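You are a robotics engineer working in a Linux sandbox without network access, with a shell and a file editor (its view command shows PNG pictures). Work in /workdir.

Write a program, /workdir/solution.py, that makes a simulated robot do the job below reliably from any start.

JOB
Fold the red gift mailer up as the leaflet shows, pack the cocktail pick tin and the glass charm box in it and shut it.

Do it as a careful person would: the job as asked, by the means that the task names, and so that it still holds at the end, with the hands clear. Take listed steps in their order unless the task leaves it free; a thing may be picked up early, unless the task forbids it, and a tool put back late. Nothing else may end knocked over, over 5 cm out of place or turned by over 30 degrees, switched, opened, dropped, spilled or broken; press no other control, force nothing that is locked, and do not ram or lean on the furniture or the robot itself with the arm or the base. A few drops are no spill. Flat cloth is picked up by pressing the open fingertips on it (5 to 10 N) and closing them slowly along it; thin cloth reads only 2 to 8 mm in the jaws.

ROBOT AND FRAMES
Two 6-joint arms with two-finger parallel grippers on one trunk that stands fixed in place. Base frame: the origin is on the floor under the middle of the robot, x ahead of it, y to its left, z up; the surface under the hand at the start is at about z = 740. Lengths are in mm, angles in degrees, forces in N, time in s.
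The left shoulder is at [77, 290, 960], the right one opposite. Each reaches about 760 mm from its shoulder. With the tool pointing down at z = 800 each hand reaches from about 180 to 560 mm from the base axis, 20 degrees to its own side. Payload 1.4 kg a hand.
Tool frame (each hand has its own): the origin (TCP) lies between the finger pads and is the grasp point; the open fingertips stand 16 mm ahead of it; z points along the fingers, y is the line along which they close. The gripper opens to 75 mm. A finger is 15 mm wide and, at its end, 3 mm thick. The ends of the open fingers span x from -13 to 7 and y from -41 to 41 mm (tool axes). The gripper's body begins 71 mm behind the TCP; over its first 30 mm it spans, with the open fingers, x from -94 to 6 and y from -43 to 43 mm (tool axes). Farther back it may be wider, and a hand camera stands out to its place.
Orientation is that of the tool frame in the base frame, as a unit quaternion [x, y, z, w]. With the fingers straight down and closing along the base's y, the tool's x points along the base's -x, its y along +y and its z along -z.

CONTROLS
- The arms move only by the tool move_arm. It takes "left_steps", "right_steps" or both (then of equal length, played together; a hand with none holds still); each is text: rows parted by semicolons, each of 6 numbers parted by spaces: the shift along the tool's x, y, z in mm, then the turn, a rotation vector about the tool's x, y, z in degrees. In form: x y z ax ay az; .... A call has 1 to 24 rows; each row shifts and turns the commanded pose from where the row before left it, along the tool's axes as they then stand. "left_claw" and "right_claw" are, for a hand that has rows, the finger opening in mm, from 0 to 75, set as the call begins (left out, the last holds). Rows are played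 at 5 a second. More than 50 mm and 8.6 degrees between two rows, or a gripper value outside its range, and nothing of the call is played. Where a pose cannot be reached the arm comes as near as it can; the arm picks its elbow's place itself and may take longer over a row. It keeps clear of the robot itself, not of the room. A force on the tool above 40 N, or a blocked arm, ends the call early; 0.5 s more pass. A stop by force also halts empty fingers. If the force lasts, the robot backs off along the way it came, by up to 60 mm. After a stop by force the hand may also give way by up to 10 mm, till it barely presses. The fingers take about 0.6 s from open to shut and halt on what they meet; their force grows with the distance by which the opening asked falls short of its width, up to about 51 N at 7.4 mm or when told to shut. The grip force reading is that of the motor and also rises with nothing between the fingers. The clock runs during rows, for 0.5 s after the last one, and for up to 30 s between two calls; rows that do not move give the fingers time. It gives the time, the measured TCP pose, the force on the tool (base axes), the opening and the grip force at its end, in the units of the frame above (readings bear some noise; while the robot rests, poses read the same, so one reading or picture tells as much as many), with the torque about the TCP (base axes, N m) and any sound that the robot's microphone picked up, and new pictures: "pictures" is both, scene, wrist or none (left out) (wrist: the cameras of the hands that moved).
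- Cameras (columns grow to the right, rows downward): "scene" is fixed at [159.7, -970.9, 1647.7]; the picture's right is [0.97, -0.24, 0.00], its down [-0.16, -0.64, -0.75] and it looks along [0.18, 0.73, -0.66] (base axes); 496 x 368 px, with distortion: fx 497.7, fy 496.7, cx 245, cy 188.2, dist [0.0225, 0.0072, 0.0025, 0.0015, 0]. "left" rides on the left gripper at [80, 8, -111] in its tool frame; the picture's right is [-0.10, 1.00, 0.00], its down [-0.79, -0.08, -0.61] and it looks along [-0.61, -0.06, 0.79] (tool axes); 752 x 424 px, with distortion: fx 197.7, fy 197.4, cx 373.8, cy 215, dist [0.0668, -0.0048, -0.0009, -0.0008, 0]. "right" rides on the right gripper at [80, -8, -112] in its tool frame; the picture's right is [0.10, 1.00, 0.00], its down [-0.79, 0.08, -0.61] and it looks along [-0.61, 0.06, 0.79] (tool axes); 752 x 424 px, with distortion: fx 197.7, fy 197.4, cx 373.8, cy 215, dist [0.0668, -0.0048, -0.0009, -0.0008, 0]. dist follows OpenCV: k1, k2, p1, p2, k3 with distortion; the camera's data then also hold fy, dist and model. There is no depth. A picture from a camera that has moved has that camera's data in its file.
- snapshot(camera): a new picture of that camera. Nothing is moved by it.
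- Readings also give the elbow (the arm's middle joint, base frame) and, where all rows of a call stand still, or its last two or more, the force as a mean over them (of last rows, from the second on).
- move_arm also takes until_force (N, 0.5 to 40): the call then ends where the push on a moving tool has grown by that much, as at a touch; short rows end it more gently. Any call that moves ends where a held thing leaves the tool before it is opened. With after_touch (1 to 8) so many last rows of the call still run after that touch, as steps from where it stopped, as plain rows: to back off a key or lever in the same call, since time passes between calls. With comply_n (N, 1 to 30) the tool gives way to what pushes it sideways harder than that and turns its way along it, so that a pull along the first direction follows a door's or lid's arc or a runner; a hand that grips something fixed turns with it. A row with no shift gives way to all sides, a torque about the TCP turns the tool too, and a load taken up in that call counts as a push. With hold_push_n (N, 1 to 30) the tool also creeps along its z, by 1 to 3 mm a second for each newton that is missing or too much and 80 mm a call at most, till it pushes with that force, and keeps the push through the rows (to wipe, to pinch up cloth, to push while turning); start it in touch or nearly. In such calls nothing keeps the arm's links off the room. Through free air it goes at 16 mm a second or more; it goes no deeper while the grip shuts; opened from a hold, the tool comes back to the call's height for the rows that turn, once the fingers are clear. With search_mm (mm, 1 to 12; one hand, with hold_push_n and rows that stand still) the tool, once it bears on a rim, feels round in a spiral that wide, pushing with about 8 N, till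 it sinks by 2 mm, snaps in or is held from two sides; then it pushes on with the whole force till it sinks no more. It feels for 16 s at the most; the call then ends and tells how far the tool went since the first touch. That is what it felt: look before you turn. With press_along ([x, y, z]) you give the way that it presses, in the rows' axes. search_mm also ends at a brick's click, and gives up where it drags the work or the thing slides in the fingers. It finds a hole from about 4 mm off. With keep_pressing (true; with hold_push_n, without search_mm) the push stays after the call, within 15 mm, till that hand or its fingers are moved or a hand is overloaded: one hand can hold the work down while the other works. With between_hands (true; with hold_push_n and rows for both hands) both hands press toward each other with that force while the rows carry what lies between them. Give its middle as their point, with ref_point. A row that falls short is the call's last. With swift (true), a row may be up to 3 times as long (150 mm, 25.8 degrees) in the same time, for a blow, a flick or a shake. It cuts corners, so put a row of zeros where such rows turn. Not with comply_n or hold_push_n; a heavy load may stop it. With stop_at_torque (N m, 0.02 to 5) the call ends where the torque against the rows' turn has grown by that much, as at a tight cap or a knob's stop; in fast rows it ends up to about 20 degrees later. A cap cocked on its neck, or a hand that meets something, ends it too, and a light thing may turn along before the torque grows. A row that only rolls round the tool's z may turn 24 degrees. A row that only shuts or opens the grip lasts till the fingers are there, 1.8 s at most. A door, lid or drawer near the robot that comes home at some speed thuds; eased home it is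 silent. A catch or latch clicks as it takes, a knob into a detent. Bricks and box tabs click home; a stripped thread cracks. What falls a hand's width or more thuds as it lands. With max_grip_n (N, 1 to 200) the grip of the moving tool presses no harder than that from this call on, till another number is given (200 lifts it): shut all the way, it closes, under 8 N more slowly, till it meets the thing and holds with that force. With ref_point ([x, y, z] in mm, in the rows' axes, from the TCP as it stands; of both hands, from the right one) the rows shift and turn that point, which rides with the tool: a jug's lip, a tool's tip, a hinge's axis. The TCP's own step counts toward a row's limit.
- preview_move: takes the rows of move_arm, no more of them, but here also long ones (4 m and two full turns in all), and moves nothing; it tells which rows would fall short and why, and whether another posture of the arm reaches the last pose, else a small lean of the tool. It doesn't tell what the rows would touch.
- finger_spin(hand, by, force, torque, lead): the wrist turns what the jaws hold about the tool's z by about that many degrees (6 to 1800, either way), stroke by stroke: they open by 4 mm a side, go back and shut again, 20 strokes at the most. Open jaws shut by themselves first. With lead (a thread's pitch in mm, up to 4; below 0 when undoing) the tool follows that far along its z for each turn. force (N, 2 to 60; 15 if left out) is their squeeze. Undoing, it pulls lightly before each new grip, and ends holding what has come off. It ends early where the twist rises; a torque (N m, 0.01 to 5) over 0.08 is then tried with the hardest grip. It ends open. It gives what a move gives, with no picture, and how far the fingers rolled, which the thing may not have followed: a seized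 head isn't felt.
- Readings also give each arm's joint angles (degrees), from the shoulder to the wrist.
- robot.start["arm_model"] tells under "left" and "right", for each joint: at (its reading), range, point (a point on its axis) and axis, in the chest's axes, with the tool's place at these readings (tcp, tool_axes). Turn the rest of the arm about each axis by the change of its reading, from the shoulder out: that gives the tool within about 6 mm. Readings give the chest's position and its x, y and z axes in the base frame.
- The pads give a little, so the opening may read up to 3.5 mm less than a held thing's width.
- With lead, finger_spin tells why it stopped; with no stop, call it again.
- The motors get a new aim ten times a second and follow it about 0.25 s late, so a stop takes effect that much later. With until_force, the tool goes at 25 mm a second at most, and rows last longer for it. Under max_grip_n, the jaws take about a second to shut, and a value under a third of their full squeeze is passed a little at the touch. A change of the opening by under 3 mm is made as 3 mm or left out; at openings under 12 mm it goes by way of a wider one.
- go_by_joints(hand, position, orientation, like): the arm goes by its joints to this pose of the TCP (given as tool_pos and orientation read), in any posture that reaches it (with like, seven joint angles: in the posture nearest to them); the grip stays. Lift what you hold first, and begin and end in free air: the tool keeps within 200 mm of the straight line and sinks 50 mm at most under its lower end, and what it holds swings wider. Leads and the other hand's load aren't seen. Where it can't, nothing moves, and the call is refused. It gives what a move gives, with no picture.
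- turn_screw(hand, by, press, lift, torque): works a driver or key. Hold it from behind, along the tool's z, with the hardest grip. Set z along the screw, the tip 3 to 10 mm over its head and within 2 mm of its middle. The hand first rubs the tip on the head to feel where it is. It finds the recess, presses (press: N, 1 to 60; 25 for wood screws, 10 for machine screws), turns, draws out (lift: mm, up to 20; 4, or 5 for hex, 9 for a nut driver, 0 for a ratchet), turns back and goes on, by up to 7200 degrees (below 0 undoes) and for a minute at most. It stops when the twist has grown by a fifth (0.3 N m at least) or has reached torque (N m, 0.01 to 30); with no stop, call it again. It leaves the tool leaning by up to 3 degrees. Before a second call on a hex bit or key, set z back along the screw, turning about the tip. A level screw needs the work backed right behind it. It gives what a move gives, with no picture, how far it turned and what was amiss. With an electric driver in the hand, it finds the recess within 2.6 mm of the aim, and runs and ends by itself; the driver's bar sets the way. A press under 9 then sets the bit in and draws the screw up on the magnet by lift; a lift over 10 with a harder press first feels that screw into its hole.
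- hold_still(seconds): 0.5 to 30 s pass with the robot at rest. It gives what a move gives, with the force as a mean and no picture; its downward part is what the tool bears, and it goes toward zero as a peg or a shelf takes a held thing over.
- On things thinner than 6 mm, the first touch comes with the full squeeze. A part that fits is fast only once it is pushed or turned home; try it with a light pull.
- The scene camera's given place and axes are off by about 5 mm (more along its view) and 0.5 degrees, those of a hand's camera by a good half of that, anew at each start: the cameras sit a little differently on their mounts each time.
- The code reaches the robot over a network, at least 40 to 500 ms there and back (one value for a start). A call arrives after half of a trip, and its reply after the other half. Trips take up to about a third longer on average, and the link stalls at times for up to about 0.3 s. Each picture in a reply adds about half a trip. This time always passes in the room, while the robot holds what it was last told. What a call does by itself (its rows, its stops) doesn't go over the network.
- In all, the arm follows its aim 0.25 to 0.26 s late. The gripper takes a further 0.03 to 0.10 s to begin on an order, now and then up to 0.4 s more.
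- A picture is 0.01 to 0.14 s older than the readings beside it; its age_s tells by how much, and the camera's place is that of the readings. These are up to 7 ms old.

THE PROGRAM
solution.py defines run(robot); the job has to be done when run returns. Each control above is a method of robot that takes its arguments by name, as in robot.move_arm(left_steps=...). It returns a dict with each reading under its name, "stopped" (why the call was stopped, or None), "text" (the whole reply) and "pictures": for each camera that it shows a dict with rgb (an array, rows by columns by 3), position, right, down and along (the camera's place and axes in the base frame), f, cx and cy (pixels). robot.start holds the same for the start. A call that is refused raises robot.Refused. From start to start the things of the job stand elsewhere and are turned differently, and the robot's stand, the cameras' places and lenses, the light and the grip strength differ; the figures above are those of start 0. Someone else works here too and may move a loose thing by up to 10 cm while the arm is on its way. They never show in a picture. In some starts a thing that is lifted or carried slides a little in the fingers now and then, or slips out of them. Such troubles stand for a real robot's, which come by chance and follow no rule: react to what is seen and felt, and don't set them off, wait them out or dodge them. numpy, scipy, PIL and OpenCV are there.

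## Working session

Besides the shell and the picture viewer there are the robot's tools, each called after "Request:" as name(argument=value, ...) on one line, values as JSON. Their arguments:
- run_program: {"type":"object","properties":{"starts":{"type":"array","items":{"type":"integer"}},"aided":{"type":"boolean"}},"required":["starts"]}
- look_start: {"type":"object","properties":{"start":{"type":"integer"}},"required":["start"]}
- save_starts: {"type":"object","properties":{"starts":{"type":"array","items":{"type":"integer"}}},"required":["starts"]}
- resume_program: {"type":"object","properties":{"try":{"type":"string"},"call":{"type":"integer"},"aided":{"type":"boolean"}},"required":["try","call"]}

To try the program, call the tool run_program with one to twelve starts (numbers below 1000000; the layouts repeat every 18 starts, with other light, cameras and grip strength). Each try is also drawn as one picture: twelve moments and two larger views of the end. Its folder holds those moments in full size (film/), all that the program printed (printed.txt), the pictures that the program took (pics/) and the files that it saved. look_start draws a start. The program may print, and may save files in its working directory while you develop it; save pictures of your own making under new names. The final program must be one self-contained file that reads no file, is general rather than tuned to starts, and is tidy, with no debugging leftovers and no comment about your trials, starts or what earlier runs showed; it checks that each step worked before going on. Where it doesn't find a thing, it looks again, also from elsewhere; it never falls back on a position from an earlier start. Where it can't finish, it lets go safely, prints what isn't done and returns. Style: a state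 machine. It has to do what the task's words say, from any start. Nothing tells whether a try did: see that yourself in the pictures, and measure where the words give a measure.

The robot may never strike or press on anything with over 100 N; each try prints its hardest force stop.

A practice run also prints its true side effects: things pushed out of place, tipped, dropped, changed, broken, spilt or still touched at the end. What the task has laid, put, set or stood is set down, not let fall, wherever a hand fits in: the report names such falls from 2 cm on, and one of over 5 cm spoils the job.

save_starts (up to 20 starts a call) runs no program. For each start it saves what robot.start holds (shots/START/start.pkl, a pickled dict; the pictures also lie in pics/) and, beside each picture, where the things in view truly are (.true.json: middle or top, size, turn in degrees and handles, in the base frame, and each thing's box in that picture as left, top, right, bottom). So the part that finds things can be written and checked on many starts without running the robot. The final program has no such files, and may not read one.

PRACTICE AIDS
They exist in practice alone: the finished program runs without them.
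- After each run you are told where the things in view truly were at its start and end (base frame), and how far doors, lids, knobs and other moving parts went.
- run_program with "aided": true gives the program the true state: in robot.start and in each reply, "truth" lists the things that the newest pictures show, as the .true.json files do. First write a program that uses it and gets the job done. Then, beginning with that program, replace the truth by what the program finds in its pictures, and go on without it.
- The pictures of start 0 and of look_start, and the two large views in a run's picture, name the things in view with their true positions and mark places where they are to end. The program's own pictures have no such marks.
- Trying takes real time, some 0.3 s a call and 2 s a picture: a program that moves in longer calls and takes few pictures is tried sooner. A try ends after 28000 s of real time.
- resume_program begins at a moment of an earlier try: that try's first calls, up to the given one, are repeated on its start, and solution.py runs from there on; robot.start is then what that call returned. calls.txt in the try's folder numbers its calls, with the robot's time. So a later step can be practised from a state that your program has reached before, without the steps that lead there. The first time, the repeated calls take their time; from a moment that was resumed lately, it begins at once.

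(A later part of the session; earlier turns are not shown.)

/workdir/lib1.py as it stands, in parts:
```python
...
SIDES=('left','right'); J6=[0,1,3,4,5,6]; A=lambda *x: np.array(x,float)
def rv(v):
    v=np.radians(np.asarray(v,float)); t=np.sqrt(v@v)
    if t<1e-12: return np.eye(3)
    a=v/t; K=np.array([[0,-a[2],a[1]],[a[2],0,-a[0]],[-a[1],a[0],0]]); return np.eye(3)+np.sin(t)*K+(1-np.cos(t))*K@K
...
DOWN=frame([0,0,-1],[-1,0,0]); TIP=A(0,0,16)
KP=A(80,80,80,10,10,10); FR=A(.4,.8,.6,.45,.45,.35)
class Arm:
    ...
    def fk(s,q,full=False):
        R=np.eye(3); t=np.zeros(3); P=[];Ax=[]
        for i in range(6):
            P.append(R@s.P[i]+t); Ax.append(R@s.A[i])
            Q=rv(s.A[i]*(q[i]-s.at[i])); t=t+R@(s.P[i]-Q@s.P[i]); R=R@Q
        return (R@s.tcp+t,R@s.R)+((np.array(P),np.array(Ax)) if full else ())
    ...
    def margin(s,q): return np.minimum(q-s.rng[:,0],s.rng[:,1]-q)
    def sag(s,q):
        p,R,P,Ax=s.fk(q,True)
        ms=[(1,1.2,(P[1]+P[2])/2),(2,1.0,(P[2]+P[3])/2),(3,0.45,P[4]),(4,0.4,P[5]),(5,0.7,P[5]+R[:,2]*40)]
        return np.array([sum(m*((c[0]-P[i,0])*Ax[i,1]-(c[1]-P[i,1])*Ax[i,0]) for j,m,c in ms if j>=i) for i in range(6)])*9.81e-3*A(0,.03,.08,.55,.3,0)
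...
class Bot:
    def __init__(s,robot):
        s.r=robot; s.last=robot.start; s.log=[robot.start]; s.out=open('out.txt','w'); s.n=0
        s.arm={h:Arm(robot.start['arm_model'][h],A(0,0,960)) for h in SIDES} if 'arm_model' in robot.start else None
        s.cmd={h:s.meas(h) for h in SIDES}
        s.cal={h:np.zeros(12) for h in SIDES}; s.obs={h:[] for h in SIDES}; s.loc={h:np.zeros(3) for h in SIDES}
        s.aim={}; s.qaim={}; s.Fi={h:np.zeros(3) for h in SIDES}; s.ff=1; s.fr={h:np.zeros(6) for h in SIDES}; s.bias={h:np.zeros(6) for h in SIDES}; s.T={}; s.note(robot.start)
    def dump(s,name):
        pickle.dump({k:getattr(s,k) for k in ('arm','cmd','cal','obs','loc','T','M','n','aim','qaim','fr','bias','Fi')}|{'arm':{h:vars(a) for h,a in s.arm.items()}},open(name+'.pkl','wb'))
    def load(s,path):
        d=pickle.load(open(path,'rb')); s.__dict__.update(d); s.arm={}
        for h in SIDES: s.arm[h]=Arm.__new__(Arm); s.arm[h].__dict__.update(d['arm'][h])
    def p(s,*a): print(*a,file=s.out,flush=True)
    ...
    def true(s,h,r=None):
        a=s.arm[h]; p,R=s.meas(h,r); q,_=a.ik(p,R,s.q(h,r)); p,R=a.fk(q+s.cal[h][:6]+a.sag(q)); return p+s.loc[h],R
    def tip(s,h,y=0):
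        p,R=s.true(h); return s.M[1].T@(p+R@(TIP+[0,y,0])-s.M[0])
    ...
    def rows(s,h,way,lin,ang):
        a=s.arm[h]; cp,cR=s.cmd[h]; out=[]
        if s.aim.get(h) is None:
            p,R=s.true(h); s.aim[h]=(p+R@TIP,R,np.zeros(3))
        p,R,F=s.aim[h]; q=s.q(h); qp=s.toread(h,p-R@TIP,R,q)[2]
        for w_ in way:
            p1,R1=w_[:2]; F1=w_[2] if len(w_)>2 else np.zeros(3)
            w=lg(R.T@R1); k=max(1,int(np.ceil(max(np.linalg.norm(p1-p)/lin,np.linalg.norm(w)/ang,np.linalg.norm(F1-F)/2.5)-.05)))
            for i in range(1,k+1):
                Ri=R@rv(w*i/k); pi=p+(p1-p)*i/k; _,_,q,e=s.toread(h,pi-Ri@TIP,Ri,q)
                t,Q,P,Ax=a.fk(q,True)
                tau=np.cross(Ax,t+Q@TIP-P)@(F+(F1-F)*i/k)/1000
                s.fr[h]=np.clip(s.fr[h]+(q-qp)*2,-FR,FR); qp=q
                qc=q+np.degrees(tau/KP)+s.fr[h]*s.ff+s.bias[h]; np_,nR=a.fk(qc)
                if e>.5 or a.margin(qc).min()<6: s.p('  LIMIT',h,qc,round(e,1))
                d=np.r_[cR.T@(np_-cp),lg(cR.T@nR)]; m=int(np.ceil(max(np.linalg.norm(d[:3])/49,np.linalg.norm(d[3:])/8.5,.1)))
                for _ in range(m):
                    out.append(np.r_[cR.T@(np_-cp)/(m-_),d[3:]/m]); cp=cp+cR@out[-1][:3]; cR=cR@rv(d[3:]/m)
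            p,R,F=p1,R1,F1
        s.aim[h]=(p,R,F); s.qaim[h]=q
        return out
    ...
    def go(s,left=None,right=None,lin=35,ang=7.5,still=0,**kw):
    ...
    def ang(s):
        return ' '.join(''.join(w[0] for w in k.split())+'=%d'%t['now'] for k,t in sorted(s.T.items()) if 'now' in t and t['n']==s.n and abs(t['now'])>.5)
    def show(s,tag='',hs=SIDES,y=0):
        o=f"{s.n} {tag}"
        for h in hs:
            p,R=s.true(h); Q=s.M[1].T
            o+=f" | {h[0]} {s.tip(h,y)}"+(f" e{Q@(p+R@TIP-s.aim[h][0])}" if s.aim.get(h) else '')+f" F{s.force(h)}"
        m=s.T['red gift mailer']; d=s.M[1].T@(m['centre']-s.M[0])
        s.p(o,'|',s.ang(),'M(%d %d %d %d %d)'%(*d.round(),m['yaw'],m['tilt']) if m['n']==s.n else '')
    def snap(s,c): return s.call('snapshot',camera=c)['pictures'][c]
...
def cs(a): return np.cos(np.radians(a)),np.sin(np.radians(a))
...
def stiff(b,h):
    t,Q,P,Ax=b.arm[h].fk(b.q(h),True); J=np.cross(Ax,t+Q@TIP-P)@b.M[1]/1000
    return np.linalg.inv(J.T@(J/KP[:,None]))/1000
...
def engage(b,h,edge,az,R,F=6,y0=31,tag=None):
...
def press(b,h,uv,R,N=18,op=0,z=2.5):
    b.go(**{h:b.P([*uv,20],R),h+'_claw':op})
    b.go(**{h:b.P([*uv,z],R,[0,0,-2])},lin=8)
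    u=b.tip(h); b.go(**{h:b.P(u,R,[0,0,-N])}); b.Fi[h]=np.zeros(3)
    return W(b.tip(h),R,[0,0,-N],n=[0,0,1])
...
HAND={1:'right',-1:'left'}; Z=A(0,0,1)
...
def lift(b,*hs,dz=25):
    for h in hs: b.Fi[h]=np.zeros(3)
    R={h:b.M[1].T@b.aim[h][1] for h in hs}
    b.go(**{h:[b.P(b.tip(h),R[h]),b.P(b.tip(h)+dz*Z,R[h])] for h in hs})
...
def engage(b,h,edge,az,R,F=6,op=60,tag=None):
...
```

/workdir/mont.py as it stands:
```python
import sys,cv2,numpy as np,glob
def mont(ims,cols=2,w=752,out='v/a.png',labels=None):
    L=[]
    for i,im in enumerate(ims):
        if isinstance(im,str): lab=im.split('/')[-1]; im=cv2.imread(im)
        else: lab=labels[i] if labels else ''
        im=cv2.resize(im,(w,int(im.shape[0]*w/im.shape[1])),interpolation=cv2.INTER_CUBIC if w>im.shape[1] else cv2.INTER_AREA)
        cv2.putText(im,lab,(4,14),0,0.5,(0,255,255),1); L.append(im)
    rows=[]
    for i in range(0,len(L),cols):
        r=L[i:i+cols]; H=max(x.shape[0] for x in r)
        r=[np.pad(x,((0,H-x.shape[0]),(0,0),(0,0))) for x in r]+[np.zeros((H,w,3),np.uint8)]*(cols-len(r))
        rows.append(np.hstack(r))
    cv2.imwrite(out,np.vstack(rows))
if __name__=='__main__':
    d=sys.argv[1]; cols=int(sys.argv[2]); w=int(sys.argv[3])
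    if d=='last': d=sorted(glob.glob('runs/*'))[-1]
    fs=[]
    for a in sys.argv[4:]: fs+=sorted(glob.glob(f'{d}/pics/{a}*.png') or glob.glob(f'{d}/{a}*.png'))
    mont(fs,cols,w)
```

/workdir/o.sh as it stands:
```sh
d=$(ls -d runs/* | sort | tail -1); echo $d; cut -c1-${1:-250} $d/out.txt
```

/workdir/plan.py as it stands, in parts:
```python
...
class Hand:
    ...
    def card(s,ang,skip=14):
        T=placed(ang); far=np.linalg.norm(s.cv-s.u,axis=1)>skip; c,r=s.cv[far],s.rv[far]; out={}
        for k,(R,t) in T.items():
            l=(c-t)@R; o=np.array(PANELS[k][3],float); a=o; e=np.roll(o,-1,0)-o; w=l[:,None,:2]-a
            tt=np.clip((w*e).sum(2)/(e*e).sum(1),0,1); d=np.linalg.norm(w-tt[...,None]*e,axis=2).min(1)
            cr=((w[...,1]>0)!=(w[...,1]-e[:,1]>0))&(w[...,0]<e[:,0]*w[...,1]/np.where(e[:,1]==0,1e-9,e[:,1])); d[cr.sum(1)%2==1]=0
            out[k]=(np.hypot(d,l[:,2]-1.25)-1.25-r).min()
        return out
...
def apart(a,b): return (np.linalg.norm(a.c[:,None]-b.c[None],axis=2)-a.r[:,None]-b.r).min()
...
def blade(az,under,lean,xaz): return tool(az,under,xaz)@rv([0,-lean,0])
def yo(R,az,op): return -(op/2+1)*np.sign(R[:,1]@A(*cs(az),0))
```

Request:
resume_program(try="runs/004_start10", call=11, aided=true)

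```text
start 10: the program ran to its end; ended at 68 s after 31 calls; force stops 0; side effects: none; picture: runs/027_start10/film.png
truly, at the start (base frame, mm): red gift mailer middle [364.0, 6.0, 741.0], turned -83.0 degrees; cocktail pick tin middle [413.0, 258.0, 749.0], turned -40.0 degrees; red gift mailer inside top [368.0, 6.0, 743.0], turned -83.0 degrees; glass charm box middle [423.0, -311.0, 750.0], turned -116.0 degrees; red gift mailer left wall top middle [344.0, 165.0, 741.0], turned to 0.0 degrees (shut 90.0, open 0.0); red gift mailer left inner wall middle [340.0, 199.0, 741.0], turned to 0.0 degrees (shut 90.0, open 0.0); red gift mailer right front ear middle [293.0, -119.0, 741.0], turned to -0.0 degrees (shut 90.0, open 0.0); red gift mailer left outer wall middle [349.0, 130.0, 741.0], turned to -0.0 degrees (shut 90.0, open 0.0); red gift mailer right outer wall middle [380.0, -118.0, 741.0], turned to -0.0 degrees (shut 90.0, open 0.0); red gift mailer right wall top middle [384.0, -153.0, 741.0], turned to 0.0 degrees (shut 90.0, open 0.0); red gift mailer right inner wall middle [389.0, -187.0, 741.0], turned to 0.0 degrees (shut 90.0, open 0.0); red gift mailer left back ear middle [436.0, 131.0, 741.0], turned to 0.0 degrees (shut 90.0, open 0.0); red gift mailer left front ear middle [264.0, 109.0, 741.0], turned to -0.0 degrees (shut 90.0, open 0.0); red gift mailer front wall middle [277.0, -5.0, 741.0], turned to 0.0 degrees (shut 90.0, open 0.0); red gift mailer right back ear middle [465.0, -97.0, 741.0], turned to 0.0 degrees (shut 90.0, open 0.0); red gift mailer left lid wing middle [525.0, 132.0, 741.0], turned to 0.0 degrees (shut 90.0, open 0.0)
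truly, at the end (base frame, mm): red gift mailer middle [356.0, 6.0, 742.0], turned -80.0 degrees; cocktail pick tin middle [413.0, 258.0, 749.0], turned -40.0 degrees; red gift mailer inside top [360.0, 7.0, 743.0], turned -80.0 degrees; glass charm box middle [423.0, -311.0, 750.0], turned -116.0 degrees; red gift mailer right wall top middle [383.0, -151.0, 742.0], turned to 0.6 degrees (shut 90.0, open 0.0); red gift mailer right outer wall middle [377.0, -117.0, 742.0], turned to -0.0 degrees (shut 90.0, open 0.0); red gift mailer right inner wall middle [389.0, -185.0, 742.0], turned to -0.0 degrees (shut 90.0, open 0.0); red gift mailer left inner wall middle [324.0, 198.0, 742.0], turned to 0.1 degrees (shut 90.0, open 0.0); red gift mailer left wall top middle [330.0, 164.0, 742.0], turned to 0.1 degrees (shut 90.0, open 0.0); red gift mailer right front ear middle [290.0, -121.0, 742.0], turned to 0.7 degrees (shut 90.0, open 0.0); red gift mailer left outer wall middle [336.0, 130.0, 742.0], turned to -0.1 degrees (shut 90.0, open 0.0); red gift mailer right back ear middle [461.0, -93.0, 742.0], turned to 0.8 degrees (shut 90.0, open 0.0); red gift mailer left back ear middle [423.0, 134.0, 742.0], turned to -0.1 degrees (shut 90.0, open 0.0); red gift mailer left front ear middle [252.0, 105.0, 742.0], turned to -0.1 degrees (shut 90.0, open 0.0); red gift mailer front wall middle [270.0, -8.0, 742.0], turned to 0.0 degrees (shut 90.0, open 0.0); red gift mailer back wall middle [443.0, 21.0, 742.0], turned to -0.0 degrees (shut 90.0, open 0.0)
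truly, parts that move: red gift mailer left wall top turns from 90 (shut) to 0 (open) degrees: 0 at the start, 0 to 0.1 on the way, 0.1 at the end; red gift mailer left inner wall turns from 90 (shut) to 0 (open) degrees: 0 at the start, 0 to 0.1 on the way, 0.1 at the end; red gift mailer right front ear turns from 90 (shut) to 0 (open) degrees: -0 at the start, -0 to 7.1 on the way, 0.7 at the end; red gift mailer left outer wall turns from 90 (shut) to 0 (open) degrees: -0 at the start, -0.1 to -0 on the way, -0.1 at the end; red gift mailer right outer wall turns from 90 (shut) to 0 (open) degrees: -0 at the start, -0 to 7.5 on the way, -0 at the end; red gift mailer right wall top turns from 90 (shut) to 0 (open) degrees: 0 at the start, 0 to 0.6 on the way, 0.6 at the end; red gift mailer right inner wall turns from 90 (shut) to 0 (open) degrees: 0 at the start, 0 to 0 on the way, -0 at the end; red gift mailer left back ear turns from 90 (shut) to 0 (open) degrees: 0 at the start, -0.1 to 0 on the way, -0.1 at the end
```

```bash
cd /workdir; sh o.sh
```

```text
runs/027_start10
16 hold | l [-105.7  223.4   49.5] e[-0.7  1.4 -0.5] F[ 0.6 -0.4 -0.9] | r [151.4 -17.3   2.7] e[ 1.2 -6.1 -3.1] F[ -0.2  -0.4 -22.2] |  M(0 0 2 -83 0)
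22 bw (-8.7 0.7) (-0.2 1.4) (0.1 1.8) M(0 0 2 y0 t0)
23 a2 l [-107.5  209.1    2.2] e[-2.5 -1.7 -3.9] Fi[ 0.1 -0.   0.9] r [150.9 -17.6   2.8] e[-0.5 -0.3  0. ] Fi[0.1 0.  0. ]  M(0 0 2 y0 t0)
24 a4 l [-109.4  206.8    4.2] e[-4.4 -3.8 -7.2] Fi[ 0.2 -0.2  2.5] r [151.2 -17.6   2.6] e[-0.2 -0.4 -0.1] Fi[0.1 0.1 0. ] llw=1 M(0 -2 2 y1 t0)
25 a7 l [-109.7  204.9   17.5] e[-4.7 -4.9 -2. ] Fi[ 0.8 -0.3  2.6] r [151.9 -17.7   2.6] e[ 0.5 -0.4 -0.1] Fi[0.  0.1 0. ] bw=2 llw=1 l=1 rbe=1 rfe=1 row=1 M(0 -3 4 y1 t1)
26 a10 l [-109.8  204.    24. ] e[-4.9 -4.6 -3.5] Fi[ 1.3 -0.5  3. ] r [150.9 -18.    2.7] e[-0.5 -0.7 -0.1] Fi[0.1 0.2 0. ] bw=3 llw=2 l=2 rbe=1 rfe=1 row=1 M(0 -3 5 y1 t2)
27 a15 l [-109.6  201.7   39.1] e[-4.6 -4.  -1.6] Fi[ 2.  -0.7  2.8] r [151.6 -18.2   2.9] e[ 0.2 -0.9  0.1] Fi[0.1 0.3 0. ] bw=5 llw=3 l=3 rbe=3 rfe=4 row=4 rwt=0 M(0 -4 8 y2 t4)
28 a20 l [-108.4  198.5   52.4] e[-3.4 -3.1 -1.1] Fi[ 2.5 -0.9  2.5] r [151.8 -18.2   2.9] e[ 0.4 -0.9  0.1] Fi[0.  0.5 0. ] bw=7 llw=6 l=5 rbe=3 rfe=4 row=4 rwt=0 M(0 -4 9 y2 t5)
29 a27 l [-107.1  193.9   68.1] e[-2.1 -0.2 -2.8] Fi[ 2.6 -1.4  2.8] r [151.2 -18.1   2.9] e[-0.2 -0.9  0.1] Fi[0.1 0.6 0. ] bw=9 llw=9 l=8 rbe=4 rfe=5 row=5 rwt=0 M(-1 -5 11 y2 t6)
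30 a35 l [-105.   183.8   91.2] e[0.  0.7 1.9] Fi[ 2.7 -1.6  2.3] r [151.5 -18.2   2.9] e[ 0.1 -0.9  0.1] Fi[0.  0.7 0. ] bw=13 llw=13 l=12 rbe=6 rfe=7 row=7 rwt=0 M(-1 -7 14 y3 t8)
31 a45 l [-86.1 134.9 103.8] e[ 18.8 -30.8  -6.1] Fi[ 0.5 -0.   0. ] r [151.4 -17.5   2.9] e[-0.  -0.2  0.1] Fi[0.  0.7 0. ] llw=1 rbe=0 rfe=0 rwt=0 M(-2 -7 2 y3 t0)
32 a55 l [-102.   129.7  116.1] e[  3.  -15.3 -11.2] Fi[ 0.2  0.9 -0.6] r [151.3 -17.3   2.8] e[-0.1 -0.   0. ] Fi[0.1 0.7 0. ] llw=1 rbe=0 rfe=0 rwt=0 M(-2 -7 2 y3 t0)
33 a65 l [-103.5  124.8  133.6] e[ 1.5  3.1 -7.1] Fi[-0.2 -0.   0. ] r [151.1 -17.7   2.7] e[-0.3 -0.4 -0.1] Fi[0.1 0.7 0. ] llw=1 rbe=0 rfe=0 rlw=1 rwt=0 M(-2 -7 2 y3 t0)
34 a75 l [-105.8   99.   144.3] e[-0.8  2.6 -5.6] Fi[-0.2 -0.6  0.2] r [151.5 -17.6   2.7] e[ 0.1 -0.3 -0.1] Fi[0.1 0.8 0. ] llw=1 rbe=0 rfe=0 rlw=1 rwt=0 M(-2 -7 2 y3 t0)
35 a85 l [-104.6   67.   149.5] e[ 0.4 -2.9 -5.1] Fi[-0.2 -0.3  0. ] r [151.7 -17.6   2.7] e[ 0.3 -0.3 -0.1] Fi[0.  0.8 0. ] rbe=0 rfe=0 rlw=1 rwt=0 M(-2 -7 2 y3 t0)
36 a95 l [-103.8   42.3  152.4] e[ 1.2 -0.6 -2.1] Fi[-0.5 -0.2 -0. ] r [151.7 -17.6   2.7] e[ 0.3 -0.3 -0.1] Fi[-0.   0.9  0. ] rbe=0 rfe=0 rlw=1 rwt=0 M(-2 -7 2 y3 t0)
37 a105 l [-105.5   17.9  147.5] e[-0.6  1.5 -2.4] Fi[-0.3 -0.3 -0.1] r [151.4 -17.5   2.7] e[ 0.  -0.3 -0.1] Fi[-0.   0.9  0. ] rbe=0 rfe=0 rwt=0 M(-2 -7 2 y3 t0)
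39 off | l [-95.8  -9.6 181.3] e[-0.3  1.6  0.1] F[-0.8  0.1  2.3] | r [151.3 -17.5   2.7] e[-0.1 -0.3 -0.1] F[ -0.4   0.6 -23.8] | rbe=0 rfe=0 rlw=1 rwt=0 M(-2 -7 2 -80 0)
42 rest | l [-199.6    0.    58. ] e[ 0.4  0.  -2. ] F[-0.1  0.3 -3.8] | r [150.  -19.2  25.1] e[-1.4 -1.6 -2.6] F[ 0.3 -0.6  5.3] | rbe=0 rfe=0 rwt=0 M(-1 -8 2 -80 0)
```

```bash
cd /workdir; cat > t8.py <<'E'
exec(open('plan.py').read())
LAY=pickle.load(open('lay.pkl','rb'))
P={}
for s,(X,Y,yaw,a,b) in enumerate(LAY):
    sg=1 if yaw<-90 else -1; az=270-19*sg; R=blade(az,7,25,90-109*sg); y=yo(R,az,60)
    P[s]=[Hand(HAND[sg],A(sg*95,56.5+155*cs(t)[0],155*cs(t)[1]),R,60,y,X=X,Y=Y,yaw=yaw) for t in (80,110)]
for lean in (35,50):
  for tv in (0,15):
   for k in (0,.5,1):
    o=[]
    for s,(X,Y,yaw,a,b) in enumerate(LAY):
        sg=1 if yaw<-90 else -1
        RH=rv([0,0,-k*(yaw+90)])@blade(90,tv,lean,90+90*sg)
        H=Hand(HAND[-sg],A(-sg*65,-25,3),RH,0,0,F=(0,0,-22),X=X,Y=Y,yaw=yaw)
        o.append([H.jm,H.plate,min(apart(H,x) for x in P[s]),min(H.card({"bw":t})[k] for k in ("bw","l","tf","llw","rlw") for t in (85,105))])
    o=np.array(o); print(lean,tv,k,o.min(0),o.argmin(0),np.sort(o,0)[3])
E
python3 t8.py
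```

```text
35 0 0 [-11.2  24.7  94.5 -17.7] [ 8 17  8 15] [ 13.1  46.3 107.8   1. ]
35 0 0.5 [  4.6  23.9  98.4 -18.1] [ 8 17  8 15] [ 30.3  43.4 104.2  -1.9]
35 0 1 [ 22.3  15.4  94.3 -18.6] [ 8 17  3 15] [28.2 33.2 97.6 -5.4]
35 15 0 [-17.6 -21.2 106.4  -2.5] [ 8 17  6  9] [ 12.4   1.9 111.7  -1.7]
35 15 0.5 [  1.9 -21.5  98.7  -1.7] [ 8 17  3  2] [ 19.8  -3.8 105.9   0.5]
35 15 1 [ 12.1 -20.   85.1  -1.2] [12 17  8  2] [ 19.6   0.8 105.6   3.6]
50 0 0 [-23.4  25.5 134.1   1.2] [ 8 15  8 11] [  0.3  44.8 155.5   1.2]
50 0 0.5 [ -8.8  25.1 133.2   1.3] [ 8 15  8 15] [ 18.7  40.8 145.4   1.8]
50 0 1 [ 10.2  13.7 129.7   1.5] [ 8 17  6 15] [ 25.5  33.1 132.8   2.5]
50 15 0 [-33.1  -7.4 141.3  16.7] [ 8 17  8 13] [ -3.3   8.9 151.9  17.3]
50 15 0.5 [-15.  -13.1 137.8  20. ] [ 8 17  8 16] [ 16.    6.8 145.9  28.6]
50 15 1 [  8.1 -17.4 132.4  23.1] [12 17  8 16] [ 12.8  -0.8 141.6  33.3]
```

```bash
cd /workdir; cat >> lib1.py <<'E'
def yaw_of(b): return np.degrees(np.arctan2(b.M[1][1,0],b.M[1][0,0]))
def fold(b,h,C,e0,t0,r,angles,R,F,y,hold=None,f=0,slack=12,tag=None,cap=9,give=1.,**kw):
    """Carries the fingertip round the hinge through C; e0, t0: radial and tangent at 0; F(a): push toward the hinge."""
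    e0=np.array(e0,float); t0=np.array(t0,float); ax=np.cross(e0,t0); rad=r if callable(r) else (lambda a:r); dr=dx=0
    for a in angles:
        c,s=cs(a); e=e0*c+t0*s; t=t0*c-e0*s; Ra=R(a) if callable(R) else R
        w={h:b.P(C+(rad(a)+dr)*e+dx*ax,Ra,f*t-(F(a) if callable(F) else F)*e,y)}
        if hold: w[hold[0]]=b.P(hold[1].u,hold[1].R,hold[1].F+b.Fi[hold[0]],hold[1].y)
        b.go(**w,lin=12,**kw); p=b.tip(h,y)-C; an=np.degrees(np.arctan2(p@t0,p@e0)); an=a+(an-a+180)%360-180; rr=np.hypot(p@t0,p@e0)
        f=np.clip(f+.7*(t@stiff(b,h)@t)*np.radians(a-an)*rr,-2,cap); dr=np.clip(give*(rr-rad(a)),-slack,slack); dx=np.clip(give*(p@ax),-slack,slack)
        if hold:
            g,H=hold; Pn=np.eye(3)-np.outer(H.n,H.n); G=b.Fi[g]+.8*Pn@stiff(b,g)@Pn@(H.u-b.tip(g,H.y)); b.Fi[g]=G*min(1,8/(np.linalg.norm(G)+1e-9))
        if tag: b.p(b.n,tag,'%d: %.0f r%+.1f x%+.1f f%.1f'%(a,an,rr-rad(a),p@ax,f),b.ang(),b.mp())
    return f
E
cat > e16.py <<'E'
@guard
def run(b):
    b.load('/workdir/runs/004_start10/s0.pkl'); b.snap('scene')
    sg=-1; h,g=HAND[sg],HAND[-sg]; az=270-19*sg; R=blade(az,7,25,90-109*sg); RH=blade(90,10,45,90+90*sg)
    b.go(**{g:b.P([-sg*60,-20,30],RH),h:b.P([sg*95,228,50],R),g+'_claw':0,h+'_claw':60})
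    H=press(b,g,(-sg*60,-20),RH,N=22,z=6); b.show('hold')
    y,E=engage(b,h,(sg*94,215),az,R,F=5,tag='bw'); r=158.5
    fold(b,h,E-A(0,r,0),(0,1,0),Z,r,(2,5,9,14,20,27,35,45,55,65,75,85,95,105),R,lambda a:np.interp(a,[40,80],[5,1]),y,(g,H),f=1,tag='bw')
    b.snap('scene')
    b.go(**{h:b.P(b.tip(h,y)+A(0,0,30),R,y=y)}); b.show('off')
    b.go(**{h:b.P(A(sg*200,60,200),R,y=y)}); lift(b,g)
    b.go(**{h:b.P(A(sg*200,0,60),blade(0,0,15,90-90*sg))},pictures='scene'); b.show('rest')
E
cat lib1.py e16.py > solution.py
```

```text
(no output)
```

Request:
resume_program(try="runs/004_start10", call=11, aided=true)

```text
start 10: the program ran to its end; ended at 67 s after 30 calls; force stops 0; side effects: none; picture: runs/028_start10/film.png
truly, at the start (base frame, mm): red gift mailer middle [364.0, 6.0, 741.0], turned -83.0 degrees; cocktail pick tin middle [413.0, 258.0, 749.0], turned -40.0 degrees; red gift mailer inside top [368.0, 6.0, 743.0], turned -83.0 degrees; glass charm box middle [423.0, -311.0, 750.0], turned -116.0 degrees; red gift mailer left wall top middle [344.0, 165.0, 741.0], turned to 0.0 degrees (shut 90.0, open 0.0); red gift mailer left inner wall middle [340.0, 199.0, 741.0], turned to 0.0 degrees (shut 90.0, open 0.0); red gift mailer right front ear middle [293.0, -119.0, 741.0], turned to -0.0 degrees (shut 90.0, open 0.0); red gift mailer left outer wall middle [349.0, 130.0, 741.0], turned to -0.0 degrees (shut 90.0, open 0.0); red gift mailer right outer wall middle [380.0, -118.0, 741.0], turned to -0.0 degrees (shut 90.0, open 0.0); red gift mailer right wall top middle [384.0, -153.0, 741.0], turned to 0.0 degrees (shut 90.0, open 0.0); red gift mailer right inner wall middle [389.0, -187.0, 741.0], turned to 0.0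 degrees (shut 90.0, open 0.0); red gift mailer left back ear middle [436.0, 131.0, 741.0], turned to 0.0 degrees (shut 90.0, open 0.0); red gift mailer left front ear middle [264.0, 109.0, 741.0], turned to -0.0 degrees (shut 90.0, open 0.0); red gift mailer front wall middle [277.0, -5.0, 741.0], turned to 0.0 degrees (shut 90.0, open 0.0); red gift mailer right back ear middle [465.0, -97.0, 741.0], turned to 0.0 degrees (shut 90.0, open 0.0); red gift mailer left lid wing middle [525.0, 132.0, 741.0], turned to 0.0 degrees (shut 90.0, open 0.0)
truly, at the end (base frame, mm): red gift mailer middle [352.0, 8.0, 741.0], turned -76.0 degrees; cocktail pick tin middle [413.0, 258.0, 749.0], turned -40.0 degrees; red gift mailer inside top [356.0, 9.0, 743.0], turned -76.0 degrees; glass charm box middle [423.0, -311.0, 750.0], turned -116.0 degrees; red gift mailer right outer wall middle [382.0, -113.0, 742.0], turned to 0.0 degrees (shut 90.0, open 0.0); red gift mailer right front ear middle [296.0, -124.0, 742.0], turned to 0.0 degrees (shut 90.0, open 0.0); red gift mailer left inner wall middle [304.0, 196.0, 742.0], turned to -0.0 degrees (shut 90.0, open 0.0); red gift mailer front wall middle [267.0, -13.0, 742.0], turned to 0.4 degrees (shut 90.0, open 0.0); red gift mailer left wall top middle [312.0, 163.0, 742.0], turned to -0.0 degrees (shut 90.0, open 0.0); red gift mailer right wall top middle [391.0, -147.0, 742.0], turned to -0.0 degrees (shut 90.0, open 0.0); red gift mailer left outer wall middle [321.0, 129.0, 742.0], turned to 0.0 degrees (shut 90.0, open 0.0); red gift mailer left back ear middle [407.0, 141.0, 742.0], turned to -0.0 degrees (shut 90.0, open 0.0); red gift mailer right inner wall middle [399.0, -180.0, 742.0], turned to -0.0 degrees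 (shut 90.0, open 0.0); red gift mailer right back ear middle [464.0, -82.0, 742.0], turned to -0.0 degrees (shut 90.0, open 0.0); red gift mailer back wall middle [437.0, 30.0, 742.0], turned to 0.2 degrees (shut 90.0, open 0.0); red gift mailer left front ear middle [239.0, 98.0, 742.0], turned to 0.0 degrees (shut 90.0, open 0.0)
truly, parts that move: red gift mailer left wall top turns from 90 (shut) to 0 (open) degrees: 0 at the start, 0 to 0 on the way, -0 at the end; red gift mailer left inner wall turns from 90 (shut) to 0 (open) degrees: 0 at the start, 0 to 0 on the way, -0 at the end; red gift mailer right front ear turns from 90 (shut) to 0 (open) degrees: -0 at the start, -0 to -0 on the way, 0 at the end; red gift mailer left outer wall turns from 90 (shut) to 0 (open) degrees: -0 at the start, -0 to 0.1 on the way, 0 at the end; red gift mailer right outer wall turns from 90 (shut) to 0 (open) degrees: -0 at the start, -0 to -0 on the way, 0 at the end; red gift mailer right wall top turns from 90 (shut) to 0 (open) degrees: 0 at the start, 0 to 0 on the way, -0 at the end; red gift mailer right inner wall turns from 90 (shut) to 0 (open) degrees: 0 at the start, 0 to 0 on the way, -0 at the end; red gift mailer left back ear turns from 90 (shut) to 0 (open) degrees: 0 at the start, 0 to 0 on the way, -0 at the end
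```

```bash
cd /workdir; sh o.sh
```

```text
runs/028_start10
16 hold | l [-95.4 227.1  44.4] e[-0.4 -0.9 -5.6] F[ 0.5 -0.2 -0.4] | r [ 61.  -38.8   4. ] e[  1.8 -12.8  -4.6] F[  0.4   0.2 -20.6] |  M(0 1 1 -83 0)
22 bw (-10.2 0.8) (-0.1 1.6) (-0.0 2.0) M(0 0 1 y0 t0)
23 bw 2: 1 r-5.0 x-8.2 f1.9  M(-1 -2 1 y1 t0)
24 bw 5: 4 r-11.6 x-17.6 f2.6 bw=2 llw=0 l=1 M(-3 -5 1 y4 t0)
25 bw 9: 9 r-15.8 x-21.5 f2.6 bw=5 llw=1 l=3 M(-3 -7 1 y5 t0)
26 bw 14: 13 r-20.9 x-26.3 f3.0 bw=7 llw=2 l=5 M(-3 -10 1 y6 t0)
27 bw 20: 20 r-23.7 x-28.9 f2.9 bw=10 llw=5 l=8 M(-3 -11 1 y7 t0)
28 bw 27: 33 r-56.5 x-17.6 f0.6 llw=0 tf=0 M(-3 -12 1 y7 t0)
29 bw 35: 40 r-55.9 x-18.7 f-1.3 llw=0 M(-3 -12 1 y7 t0)
30 bw 45: 48 r-44.8 x-21.6 f-2.0 llw=0 M(-3 -12 1 y7 t0)
31 bw 55: 56 r-28.0 x-20.3 f-2.0 llw=0 M(-3 -12 1 y7 t0)
32 bw 65: 62 r-17.2 x-17.0 f-1.0 llw=0 M(-3 -12 1 y7 t0)
33 bw 75: 73 r-12.5 x-14.6 f-0.2 llw=0 M(-3 -12 1 y7 t0)
34 bw 85: 83 r-12.9 x-16.1 f0.2 llw=0 M(-3 -12 1 y7 t0)
35 bw 95: 95 r-13.3 x-12.5 f0.3  M(-3 -12 1 y7 t0)
36 bw 105: 105 r-11.0 x-11.9 f0.4  M(-3 -12 1 y7 t0)
38 off | l [-94.7  -6.8 181.2] e[1.2 2.8 3.8] F[ 0.2  0.3 -0.5] | r [ 61.7 -38.2   4.3] e[0.7 0.6 0.2] F[ -0.4   0.3 -20.6] |  M(-3 -12 1 -76 0)
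41 rest | l [-199.3    2.8   62.5] e[0.7 2.8 2.5] F[ 0.5  0.9 -8.8] | r [ 61.1 -39.6  29.4] e[-0.6 -1.4  0.2] F[ 2.  -0.7  2.6] |  M(-3 -12 1 -76 0)
```

```bash
cd /workdir; python3 - <<'E'
s=open('lib1.py').read()
s=s.replace("""p,R=a.fk(q+s.cal[h][:6]+a.sag(q)); return p+s.loc[h],R""","""p,R=a.fk(q+s.cal[h][:6]+a.sag(q)-(s.tau[h]*FLEX if r is None else 0)); return p+s.loc[h],R""")
s=s.replace("s.aim={}; s.qaim={};","s.aim={}; s.qaim={}; s.tau={h:np.zeros(6) for h in SIDES};")
s=s.replace("KP=A(80,80,80,10,10,10);","KP=A(80,80,80,10,10,10); FLEX=A(.05,.03,.08,.55,.3,.3);")
s=s.replace("qc=q+np.degrees(tau/KP)+","s.tau[h]=tau; qc=q+np.degrees(tau/KP)+tau*FLEX+")
s=s.replace("('arm','cmd','cal',","('tau','arm','cmd','cal',")
s=s.replace("if e>.5 or a.margin(qc).min()<6: s.p('  LIMIT'","if e>.5 or a.margin(qc).min()<5: s.p('  LIMIT'")
open('lib1.py','w').write(s)
E
cat > e16.py <<'E'
@guard
def run(b):
    b.load('/workdir/runs/004_start10/s0.pkl'); b.snap('scene')
    sg=-1; h,g=HAND[sg],HAND[-sg]; az=270-19*sg; R=blade(az,10,25,90-109*sg); RH=blade(90,0,35,90+90*sg); d=A(*cs(az),0)
    b.go(**{g:b.P([sg*10,-5,30],RH),h:b.P([sg*95,228,50],R),g+'_claw':50,h+'_claw':60})
    H=press(b,g,(sg*10,-5),RH,N=28,op=50,z=6); b.show('hold')
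    y,E=engage(b,h,(sg*94,215),az,R,F=8,tag='bw'); r=158.5
    F=lambda a:np.interp(a,[35,60],[8,2.5])
    fold(b,h,E-A(0,r,0),(0,1,0),Z,r,(2,5,9,14,20,27,35,43,51,60,70),R,F,y,(g,H),f=1.5,tag='bw',side=lambda a:F(a)*A(d[0],0,0),give=(.5,0))
    b.snap('scene')
    b.go(**{h:b.P(b.tip(h,y)+A(0,0,30),R,y=y)}); b.show('off')
    b.go(**{h:b.P(A(sg*200,60,200),R,y=y)}); lift(b,g)
    b.go(**{h:b.P(A(sg*200,0,60),blade(0,0,15,90-90*sg))},pictures='scene'); b.show('rest')
E
python3 - <<'E'
s=open('/workdir/lib1.py').read()
s=s.replace("cap=9,give=1.,**kw)","cap=9,give=(1,1),side=lambda a:0,**kw)").replace("f*t-(F(a) if callable(F) else F)*e,y)","f*t-(F(a) if callable(F) else F)*e+side(a),y)").replace("np.clip(give*(rr-rad(a))","np.clip(give[0]*(rr-rad(a))").replace("np.clip(give*(p@ax)","np.clip(give[1]*(p@ax)")
open('/workdir/lib1.py','w').write(s)
E
cat lib1.py e16.py > solution.py
```

```text
(no output)
```

Request:
resume_program(try="runs/004_start10", call=11, aided=true)

```text
start 10: the program ran to its end; ended at 65 s after 27 calls; force stops 0; side effects: none; picture: runs/029_start10/film.png
truly, at the start (base frame, mm): red gift mailer middle [364.0, 6.0, 741.0], turned -83.0 degrees; cocktail pick tin middle [413.0, 258.0, 749.0], turned -40.0 degrees; red gift mailer inside top [368.0, 6.0, 743.0], turned -83.0 degrees; glass charm box middle [423.0, -311.0, 750.0], turned -116.0 degrees; red gift mailer left wall top middle [344.0, 165.0, 741.0], turned to 0.0 degrees (shut 90.0, open 0.0); red gift mailer left inner wall middle [340.0, 199.0, 741.0], turned to 0.0 degrees (shut 90.0, open 0.0); red gift mailer right front ear middle [293.0, -119.0, 741.0], turned to -0.0 degrees (shut 90.0, open 0.0); red gift mailer left outer wall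 middle [349.0, 130.0, 741.0], turned to -0.0 degrees (shut 90.0, open 0.0); red gift mailer right outer wall middle [380.0, -118.0, 741.0], turned to -0.0 degrees (shut 90.0, open 0.0); red gift mailer right wall top middle [384.0, -153.0, 741.0], turned to 0.0 degrees (shut 90.0, open 0.0); red gift mailer right inner wall middle [389.0, -187.0, 741.0], turned to 0.0 degrees (shut 90.0, open 0.0); red gift mailer left back ear middle [436.0, 131.0, 741.0], turned to 0.0 degrees (shut 90.0, open 0.0); red gift mailer left front ear middle [264.0, 109.0, 741.0], turned to -0.0 degrees (shut 90.0, open 0.0); red gift mailer front wall middle [277.0, -5.0, 741.0], turned to 0.0 degrees (shut 90.0, open 0.0); red gift mailer right back ear middle [465.0, -97.0, 741.0], turned to 0.0 degrees (shut 90.0, open 0.0); red gift mailer left lid wing middle [525.0, 132.0, 741.0], turned to 0.0 degrees (shut 90.0, open 0.0)
truly, at the end (base frame, mm): red gift mailer middle [364.0, 6.0, 742.0], turned -83.0 degrees; cocktail pick tin middle [413.0, 258.0, 749.0], turned -40.0 degrees; red gift mailer inside top [368.0, 7.0, 743.0], turned -83.0 degrees; glass charm box middle [423.0, -311.0, 750.0], turned -116.0 degrees; red gift mailer left inner wall middle [340.0, 199.0, 742.0], turned to -0.0 degrees (shut 90.0, open 0.0); red gift mailer front wall middle [277.0, -5.0, 742.0], turned to 0.0 degrees (shut 90.0, open 0.0); red gift mailer left wall top middle [344.0, 165.0, 742.0], turned to -0.0 degrees (shut 90.0, open 0.0); red gift mailer back wall middle [452.0, 17.0, 743.0], turned to 2.1 degrees (shut 90.0, open 0.0); red gift mailer left outer wall middle [349.0, 130.0, 742.0], turned to 0.0 degrees (shut 90.0, open 0.0); red gift mailer right outer wall middle [380.0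, -118.0, 742.0], turned to 0.0 degrees (shut 90.0, open 0.0); red gift mailer left back ear middle [436.0, 131.0, 743.0], turned to -0.0 degrees (shut 90.0, open 0.0); red gift mailer right front ear middle [293.0, -119.0, 742.0], turned to 0.0 degrees (shut 90.0, open 0.0); red gift mailer left front ear middle [264.0, 109.0, 742.0], turned to 0.0 degrees (shut 90.0, open 0.0); red gift mailer right back ear middle [465.0, -97.0, 743.0], turned to -0.0 degrees (shut 90.0, open 0.0); red gift mailer right wall top middle [384.0, -152.0, 742.0], turned to -0.0 degrees (shut 90.0, open 0.0); red gift mailer lid middle [537.0, 28.0, 747.0], turned to 1.2 degrees (shut 90.0, open 0.0)
truly, parts that move: red gift mailer left wall top turns from 90 (shut) to 0 (open) degrees: 0 at the start, 0 to 0 on the way, -0 at the end; red gift mailer left inner wall turns from 90 (shut) to 0 (open) degrees: 0 at the start, 0 to 0 on the way, -0 at the end; red gift mailer right front ear turns from 90 (shut) to 0 (open) degrees: -0 at the start, -0 to -0 on the way, 0 at the end; red gift mailer left outer wall turns from 90 (shut) to 0 (open) degrees: -0 at the start, -0 to -0 on the way, 0 at the end; red gift mailer right outer wall turns from 90 (shut) to 0 (open) degrees: -0 at the start, -0 to -0 on the way, 0 at the end; red gift mailer right wall top turns from 90 (shut) to 0 (open) degrees: 0 at the start, 0 to 0 on the way, -0 at the end; red gift mailer right inner wall turns from 90 (shut) to 0 (open) degrees: 0 at the start, 0 to 0 on the way, -0 at the end; red gift mailer left back ear turns from 90 (shut) to 0 (open) degrees: 0 at the start, 0 to 0 on the way, -0 at the end
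```

```bash
cd /workdir; sh o.sh
```

```text
runs/029_start10
  LIMIT left [ 12.8  84.9   6.3  81.5  63.1 -44.7] 11.8
16 hold | l [-98.8 220.5  46.5] e[-3.8 -7.5 -3.5] F[ 1.4  0.5 -2.5] | r [-12.3 -11.9   9. ] e[-2.4 -1.  -0.2] F[  1.1  -0.9 -26.2] |  M(0 0 1 -83 0)
22 bw (-17.1 2.5) (-4.5 4.2) (-4.3 3.5) M(0 0 1 y0 t0)
23 bw 2: 3 r+2.7 x+5.3 f0.9 bw=2 llw=6 tf=-5 M(0 0 1 y0 t0)
24 bw 5: 4 r+3.0 x+5.3 f1.2 bw=2 llw=2 l=1 tf=0 M(0 0 1 y0 t0)
25 bw 9: 9 r+2.9 x+5.5 f1.2 bw=5 llw=2 l=4 tf=0 M(0 0 1 y0 t0)
26 bw 14: 13 r+2.3 x+5.4 f1.8 bw=8 llw=2 l=7 tf=0 M(0 0 1 y0 t0)
27 bw 20: 19 r+2.0 x+5.4 f2.4 bw=11 llw=4 l=10 tf=0 M(0 0 1 y0 t0)
28 bw 27: 26 r+1.6 x+5.2 f3.0 bw=16 llw=6 l=14 tf=0 M(0 0 1 y0 t0)
29 bw 35: 44 r-55.8 x+12.8 f0.2 bw=2 l=1 M(0 0 1 y0 t0)
30 bw 43: 47 r-47.6 x+11.5 f-1.3 bw=2 l=1 M(0 0 1 y0 t0)
31 bw 51: 50 r-27.7 x+8.1 f-1.0 bw=2 l=1 M(0 0 1 y0 t0)
32 bw 60: 56 r-13.2 x+6.0 f0.5 bw=2 l=1 M(0 0 1 y0 t0)
33 bw 70: 68 r-11.2 x+6.1 f1.1 bw=2 l=1 M(0 0 1 y0 t0)
35 off | l [-73.6  98.2 173.8] e[ 5.7 11.9 -0.9] F[-0.2 -0.7 -1.1] | r [-10.9 -13.3   7.9] e[ 1.4 -1.3 -1.1] F[ -2.2   1.4 -27.3] | bw=2 l=1 M(0 0 1 -83 0)
38 rest | l [-192.6   16.9   62.9] e[ 7.4 16.9  2.9] F[ 0.2  0.1 -9.1] | r [ -8.4 -13.6  28.6] e[ 2.4 -0.2 -4.1] F[ 1.2 -0.9  4.1] | bw=2 l=1 M(0 0 2 -83 0)
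```

```bash
cd /workdir; cat > e16.py <<'E'
@guard
def run(b):
    b.load('/workdir/runs/026_start10/s0.pkl'); b.snap('scene')
    sg=-1; h,g=HAND[sg],HAND[-sg]; az=270-19*sg; R=blade(az,10,20,90-109*sg); RH=blade(90,0,35,90+90*sg); d=A(*cs(az),0)
    b.go(**{g:b.P([sg*10,-5,30],RH),h:[b.P([sg*115,0,70],R),b.P([sg*100,222,40],R)],g+'_claw':50,h+'_claw':60})
    H=press(b,g,(sg*10,-5),RH,N=28,op=50,z=6); b.show('hold')
    y,E=engage(b,h,(sg*100,213),az,R,F=8,tag='bw'); r=156.5
    F=lambda a:np.interp(a,[35,60],[8,2.5]); f=1.5
    for an in ((2,5,9),(14,20),(23,),(26,),(29,),(32,),(35,),(39,43,51,60,70)):
        f=fold(b,h,E-A(0,r,0),(0,1,0),Z,r,an,R,F,y,(g,H),f=f,tag='bw',side=lambda a:F(a)*A(d[0],0,0),give=(.5,0)); b.snap(h)
        if b.T['back wall']['now']<4 and an[0]>10: break
E
cat lib1.py e16.py > solution.py
```

```text
(no output)
```

Request:
resume_program(try="runs/026_start10", call=19, aided=true)

```text
start 10: the program ran to its end; ended at 63 s after 20 calls; force stops 0; side effects: gift box is still touched; picture: runs/030_start10/film.png
truly, at the start (base frame, mm): red gift mailer middle [364.0, 6.0, 741.0], turned -83.0 degrees; cocktail pick tin middle [413.0, 258.0, 749.0], turned -40.0 degrees; red gift mailer inside top [368.0, 6.0, 743.0], turned -83.0 degrees; glass charm box middle [423.0, -311.0, 750.0], turned -116.0 degrees; red gift mailer left wall top middle [344.0, 165.0, 741.0], turned to 0.0 degrees (shut 90.0, open 0.0); red gift mailer left inner wall middle [340.0, 199.0, 741.0], turned to 0.0 degrees (shut 90.0, open 0.0); red gift mailer right front ear middle [293.0, -119.0, 741.0], turned to -0.0 degrees (shut 90.0, open 0.0); red gift mailer left outer wall middle [349.0, 130.0, 741.0], turned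 to -0.0 degrees (shut 90.0, open 0.0); red gift mailer right outer wall middle [380.0, -118.0, 741.0], turned to -0.0 degrees (shut 90.0, open 0.0); red gift mailer right wall top middle [384.0, -153.0, 741.0], turned to 0.0 degrees (shut 90.0, open 0.0); red gift mailer right inner wall middle [389.0, -187.0, 741.0], turned to 0.0 degrees (shut 90.0, open 0.0); red gift mailer left back ear middle [436.0, 131.0, 741.0], turned to 0.0 degrees (shut 90.0, open 0.0); red gift mailer left front ear middle [264.0, 109.0, 741.0], turned to -0.0 degrees (shut 90.0, open 0.0); red gift mailer front wall middle [277.0, -5.0, 741.0], turned to 0.0 degrees (shut 90.0, open 0.0); red gift mailer right back ear middle [465.0, -97.0, 741.0], turned to 0.0 degrees (shut 90.0, open 0.0); red gift mailer left lid wing middle [525.0, 132.0, 741.0], turned to 0.0 degrees (shut 90.0, open 0.0)
truly, at the end (base frame, mm): red gift mailer middle [315.0, -1.0, 741.0], turned -87.0 degrees; cocktail pick tin middle [413.0, 258.0, 749.0], turned -40.0 degrees; red gift mailer inside top [319.0, -1.0, 743.0], turned -87.0 degrees; glass charm box middle [423.0, -311.0, 750.0], turned -116.0 degrees; red gift mailer front wall middle [227.0, -6.0, 742.0], turned to 0.0 degrees (shut 90.0, open 0.0); red gift mailer left back ear middle [395.0, 119.0, 742.0], turned to 0.0 degrees (shut 90.0, open 0.0); red gift mailer back wall middle [403.0, 4.0, 741.0], turned to -0.0 degrees (shut 90.0, open 0.0); red gift mailer left lid wing middle [483.0, 114.0, 742.0], turned to 0.6 degrees (shut 90.0, open 0.0); red gift mailer right outer wall middle [322.0, -126.0, 742.0], turned to 0.1 degrees (shut 90.0, open 0.0); red gift mailer left outer wall middle [307.0, 124.0, 742.0], turned to 0.1 degrees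 (shut 90.0, open 0.0); red gift mailer lid middle [489.0, 9.0, 742.0], turned to 0.1 degrees (shut 90.0, open 0.0); red gift mailer right front ear middle [235.0, -121.0, 742.0], turned to 0.0 degrees (shut 90.0, open 0.0); red gift mailer left front ear middle [222.0, 109.0, 742.0], turned to 0.0 degrees (shut 90.0, open 0.0); red gift mailer right back ear middle [408.0, -111.0, 742.0], turned to 0.0 degrees (shut 90.0, open 0.0); red gift mailer right wall top middle [324.0, -161.0, 742.0], turned to 0.1 degrees (shut 90.0, open 0.0); red gift mailer left wall top middle [305.0, 158.0, 742.0], turned to 0.1 degrees (shut 90.0, open 0.0)
truly, parts that move: red gift mailer left wall top turns from 90 (shut) to 0 (open) degrees: 0 at the start, 0 to 0.1 on the way, 0.1 at the end; red gift mailer left inner wall turns from 90 (shut) to 0 (open) degrees: 0 at the start, 0 to 0 on the way, 0 at the end; red gift mailer right front ear turns from 90 (shut) to 0 (open) degrees: -0 at the start, -0 to -0 on the way, 0 at the end; red gift mailer left outer wall turns from 90 (shut) to 0 (open) degrees: -0 at the start, -0 to 0.1 on the way, 0.1 at the end; red gift mailer right outer wall turns from 90 (shut) to 0 (open) degrees: -0 at the start, -0 to 0.1 on the way, 0.1 at the end; red gift mailer right wall top turns from 90 (shut) to 0 (open) degrees: 0 at the start, 0 to 0.1 on the way, 0.1 at the end; red gift mailer right inner wall turns from 90 (shut) to 0 (open) degrees: 0 at the start, 0 to 0 on the way, -0 at the end; red gift mailer left back ear turns from 90 (shut) to 0 (open) degrees: 0 at the start, 0 to 0 on the way, 0 at the end
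```

```bash
cd /workdir; sh o.sh; cat > crop.py <<'E'
import sys,glob,cv2
from mont import mont
d=sorted(glob.glob('runs/*'))[-1]; x0,y0,x1,y1=map(int,sys.argv[2].split(','))
f=sorted(glob.glob(f'{d}/pics/*{sys.argv[1]}*.png'))[-int(sys.argv[3]):]
mont([cv2.convertScaleAbs(cv2.imread(a)[y0:y1,x0:x1],alpha=1.5) for a in f],int(sys.argv[4]),int(sys.argv[5]),labels=[a.split('/')[-1] for a in f])
E
python3 crop.py left 290,100,520,270 6 3 500
```

```text
runs/030_start10
24 hold | l [-101.7  223.7   41.1] e[-1.7  1.7  1.1] F[ 0.  -0.4 -0.1] | r [ -8.3 -12.2   8.7] e[-1.5 -1.4 -0.7] F[  1.2  -0.9 -25.9] |  M(-1 1 1 -87 0)
30 bw (-10.7 1.8) (-4.1 3.2) (-4.0 3.2) M(-1 1 1 y0 t0)
31 bw 2: 3 r+0.6 x-0.9 f0.8 bw=1 llw=1 l=1 M(0 1 1 y0 t0)
32 bw 5: 4 r+1.0 x-0.9 f1.5 bw=2 llw=1 l=1 M(0 1 1 y0 t0)
33 bw 9: 8 r+1.0 x-1.0 f2.1 bw=4 llw=3 l=4 M(0 0 1 y0 t0)
35 bw 14: 13 r-1.4 x-0.9 f2.7 bw=7 llw=5 l=7 M(1 -1 1 y0 t0)
36 bw 20: 19 r-2.6 x-1.0 f3.2 bw=10 llw=8 l=11 M(1 -1 1 y0 t0)
38 bw 23: 30 r-41.9 x+5.7 f0.3 llw=0 M(1 -1 1 y0 t0)
```

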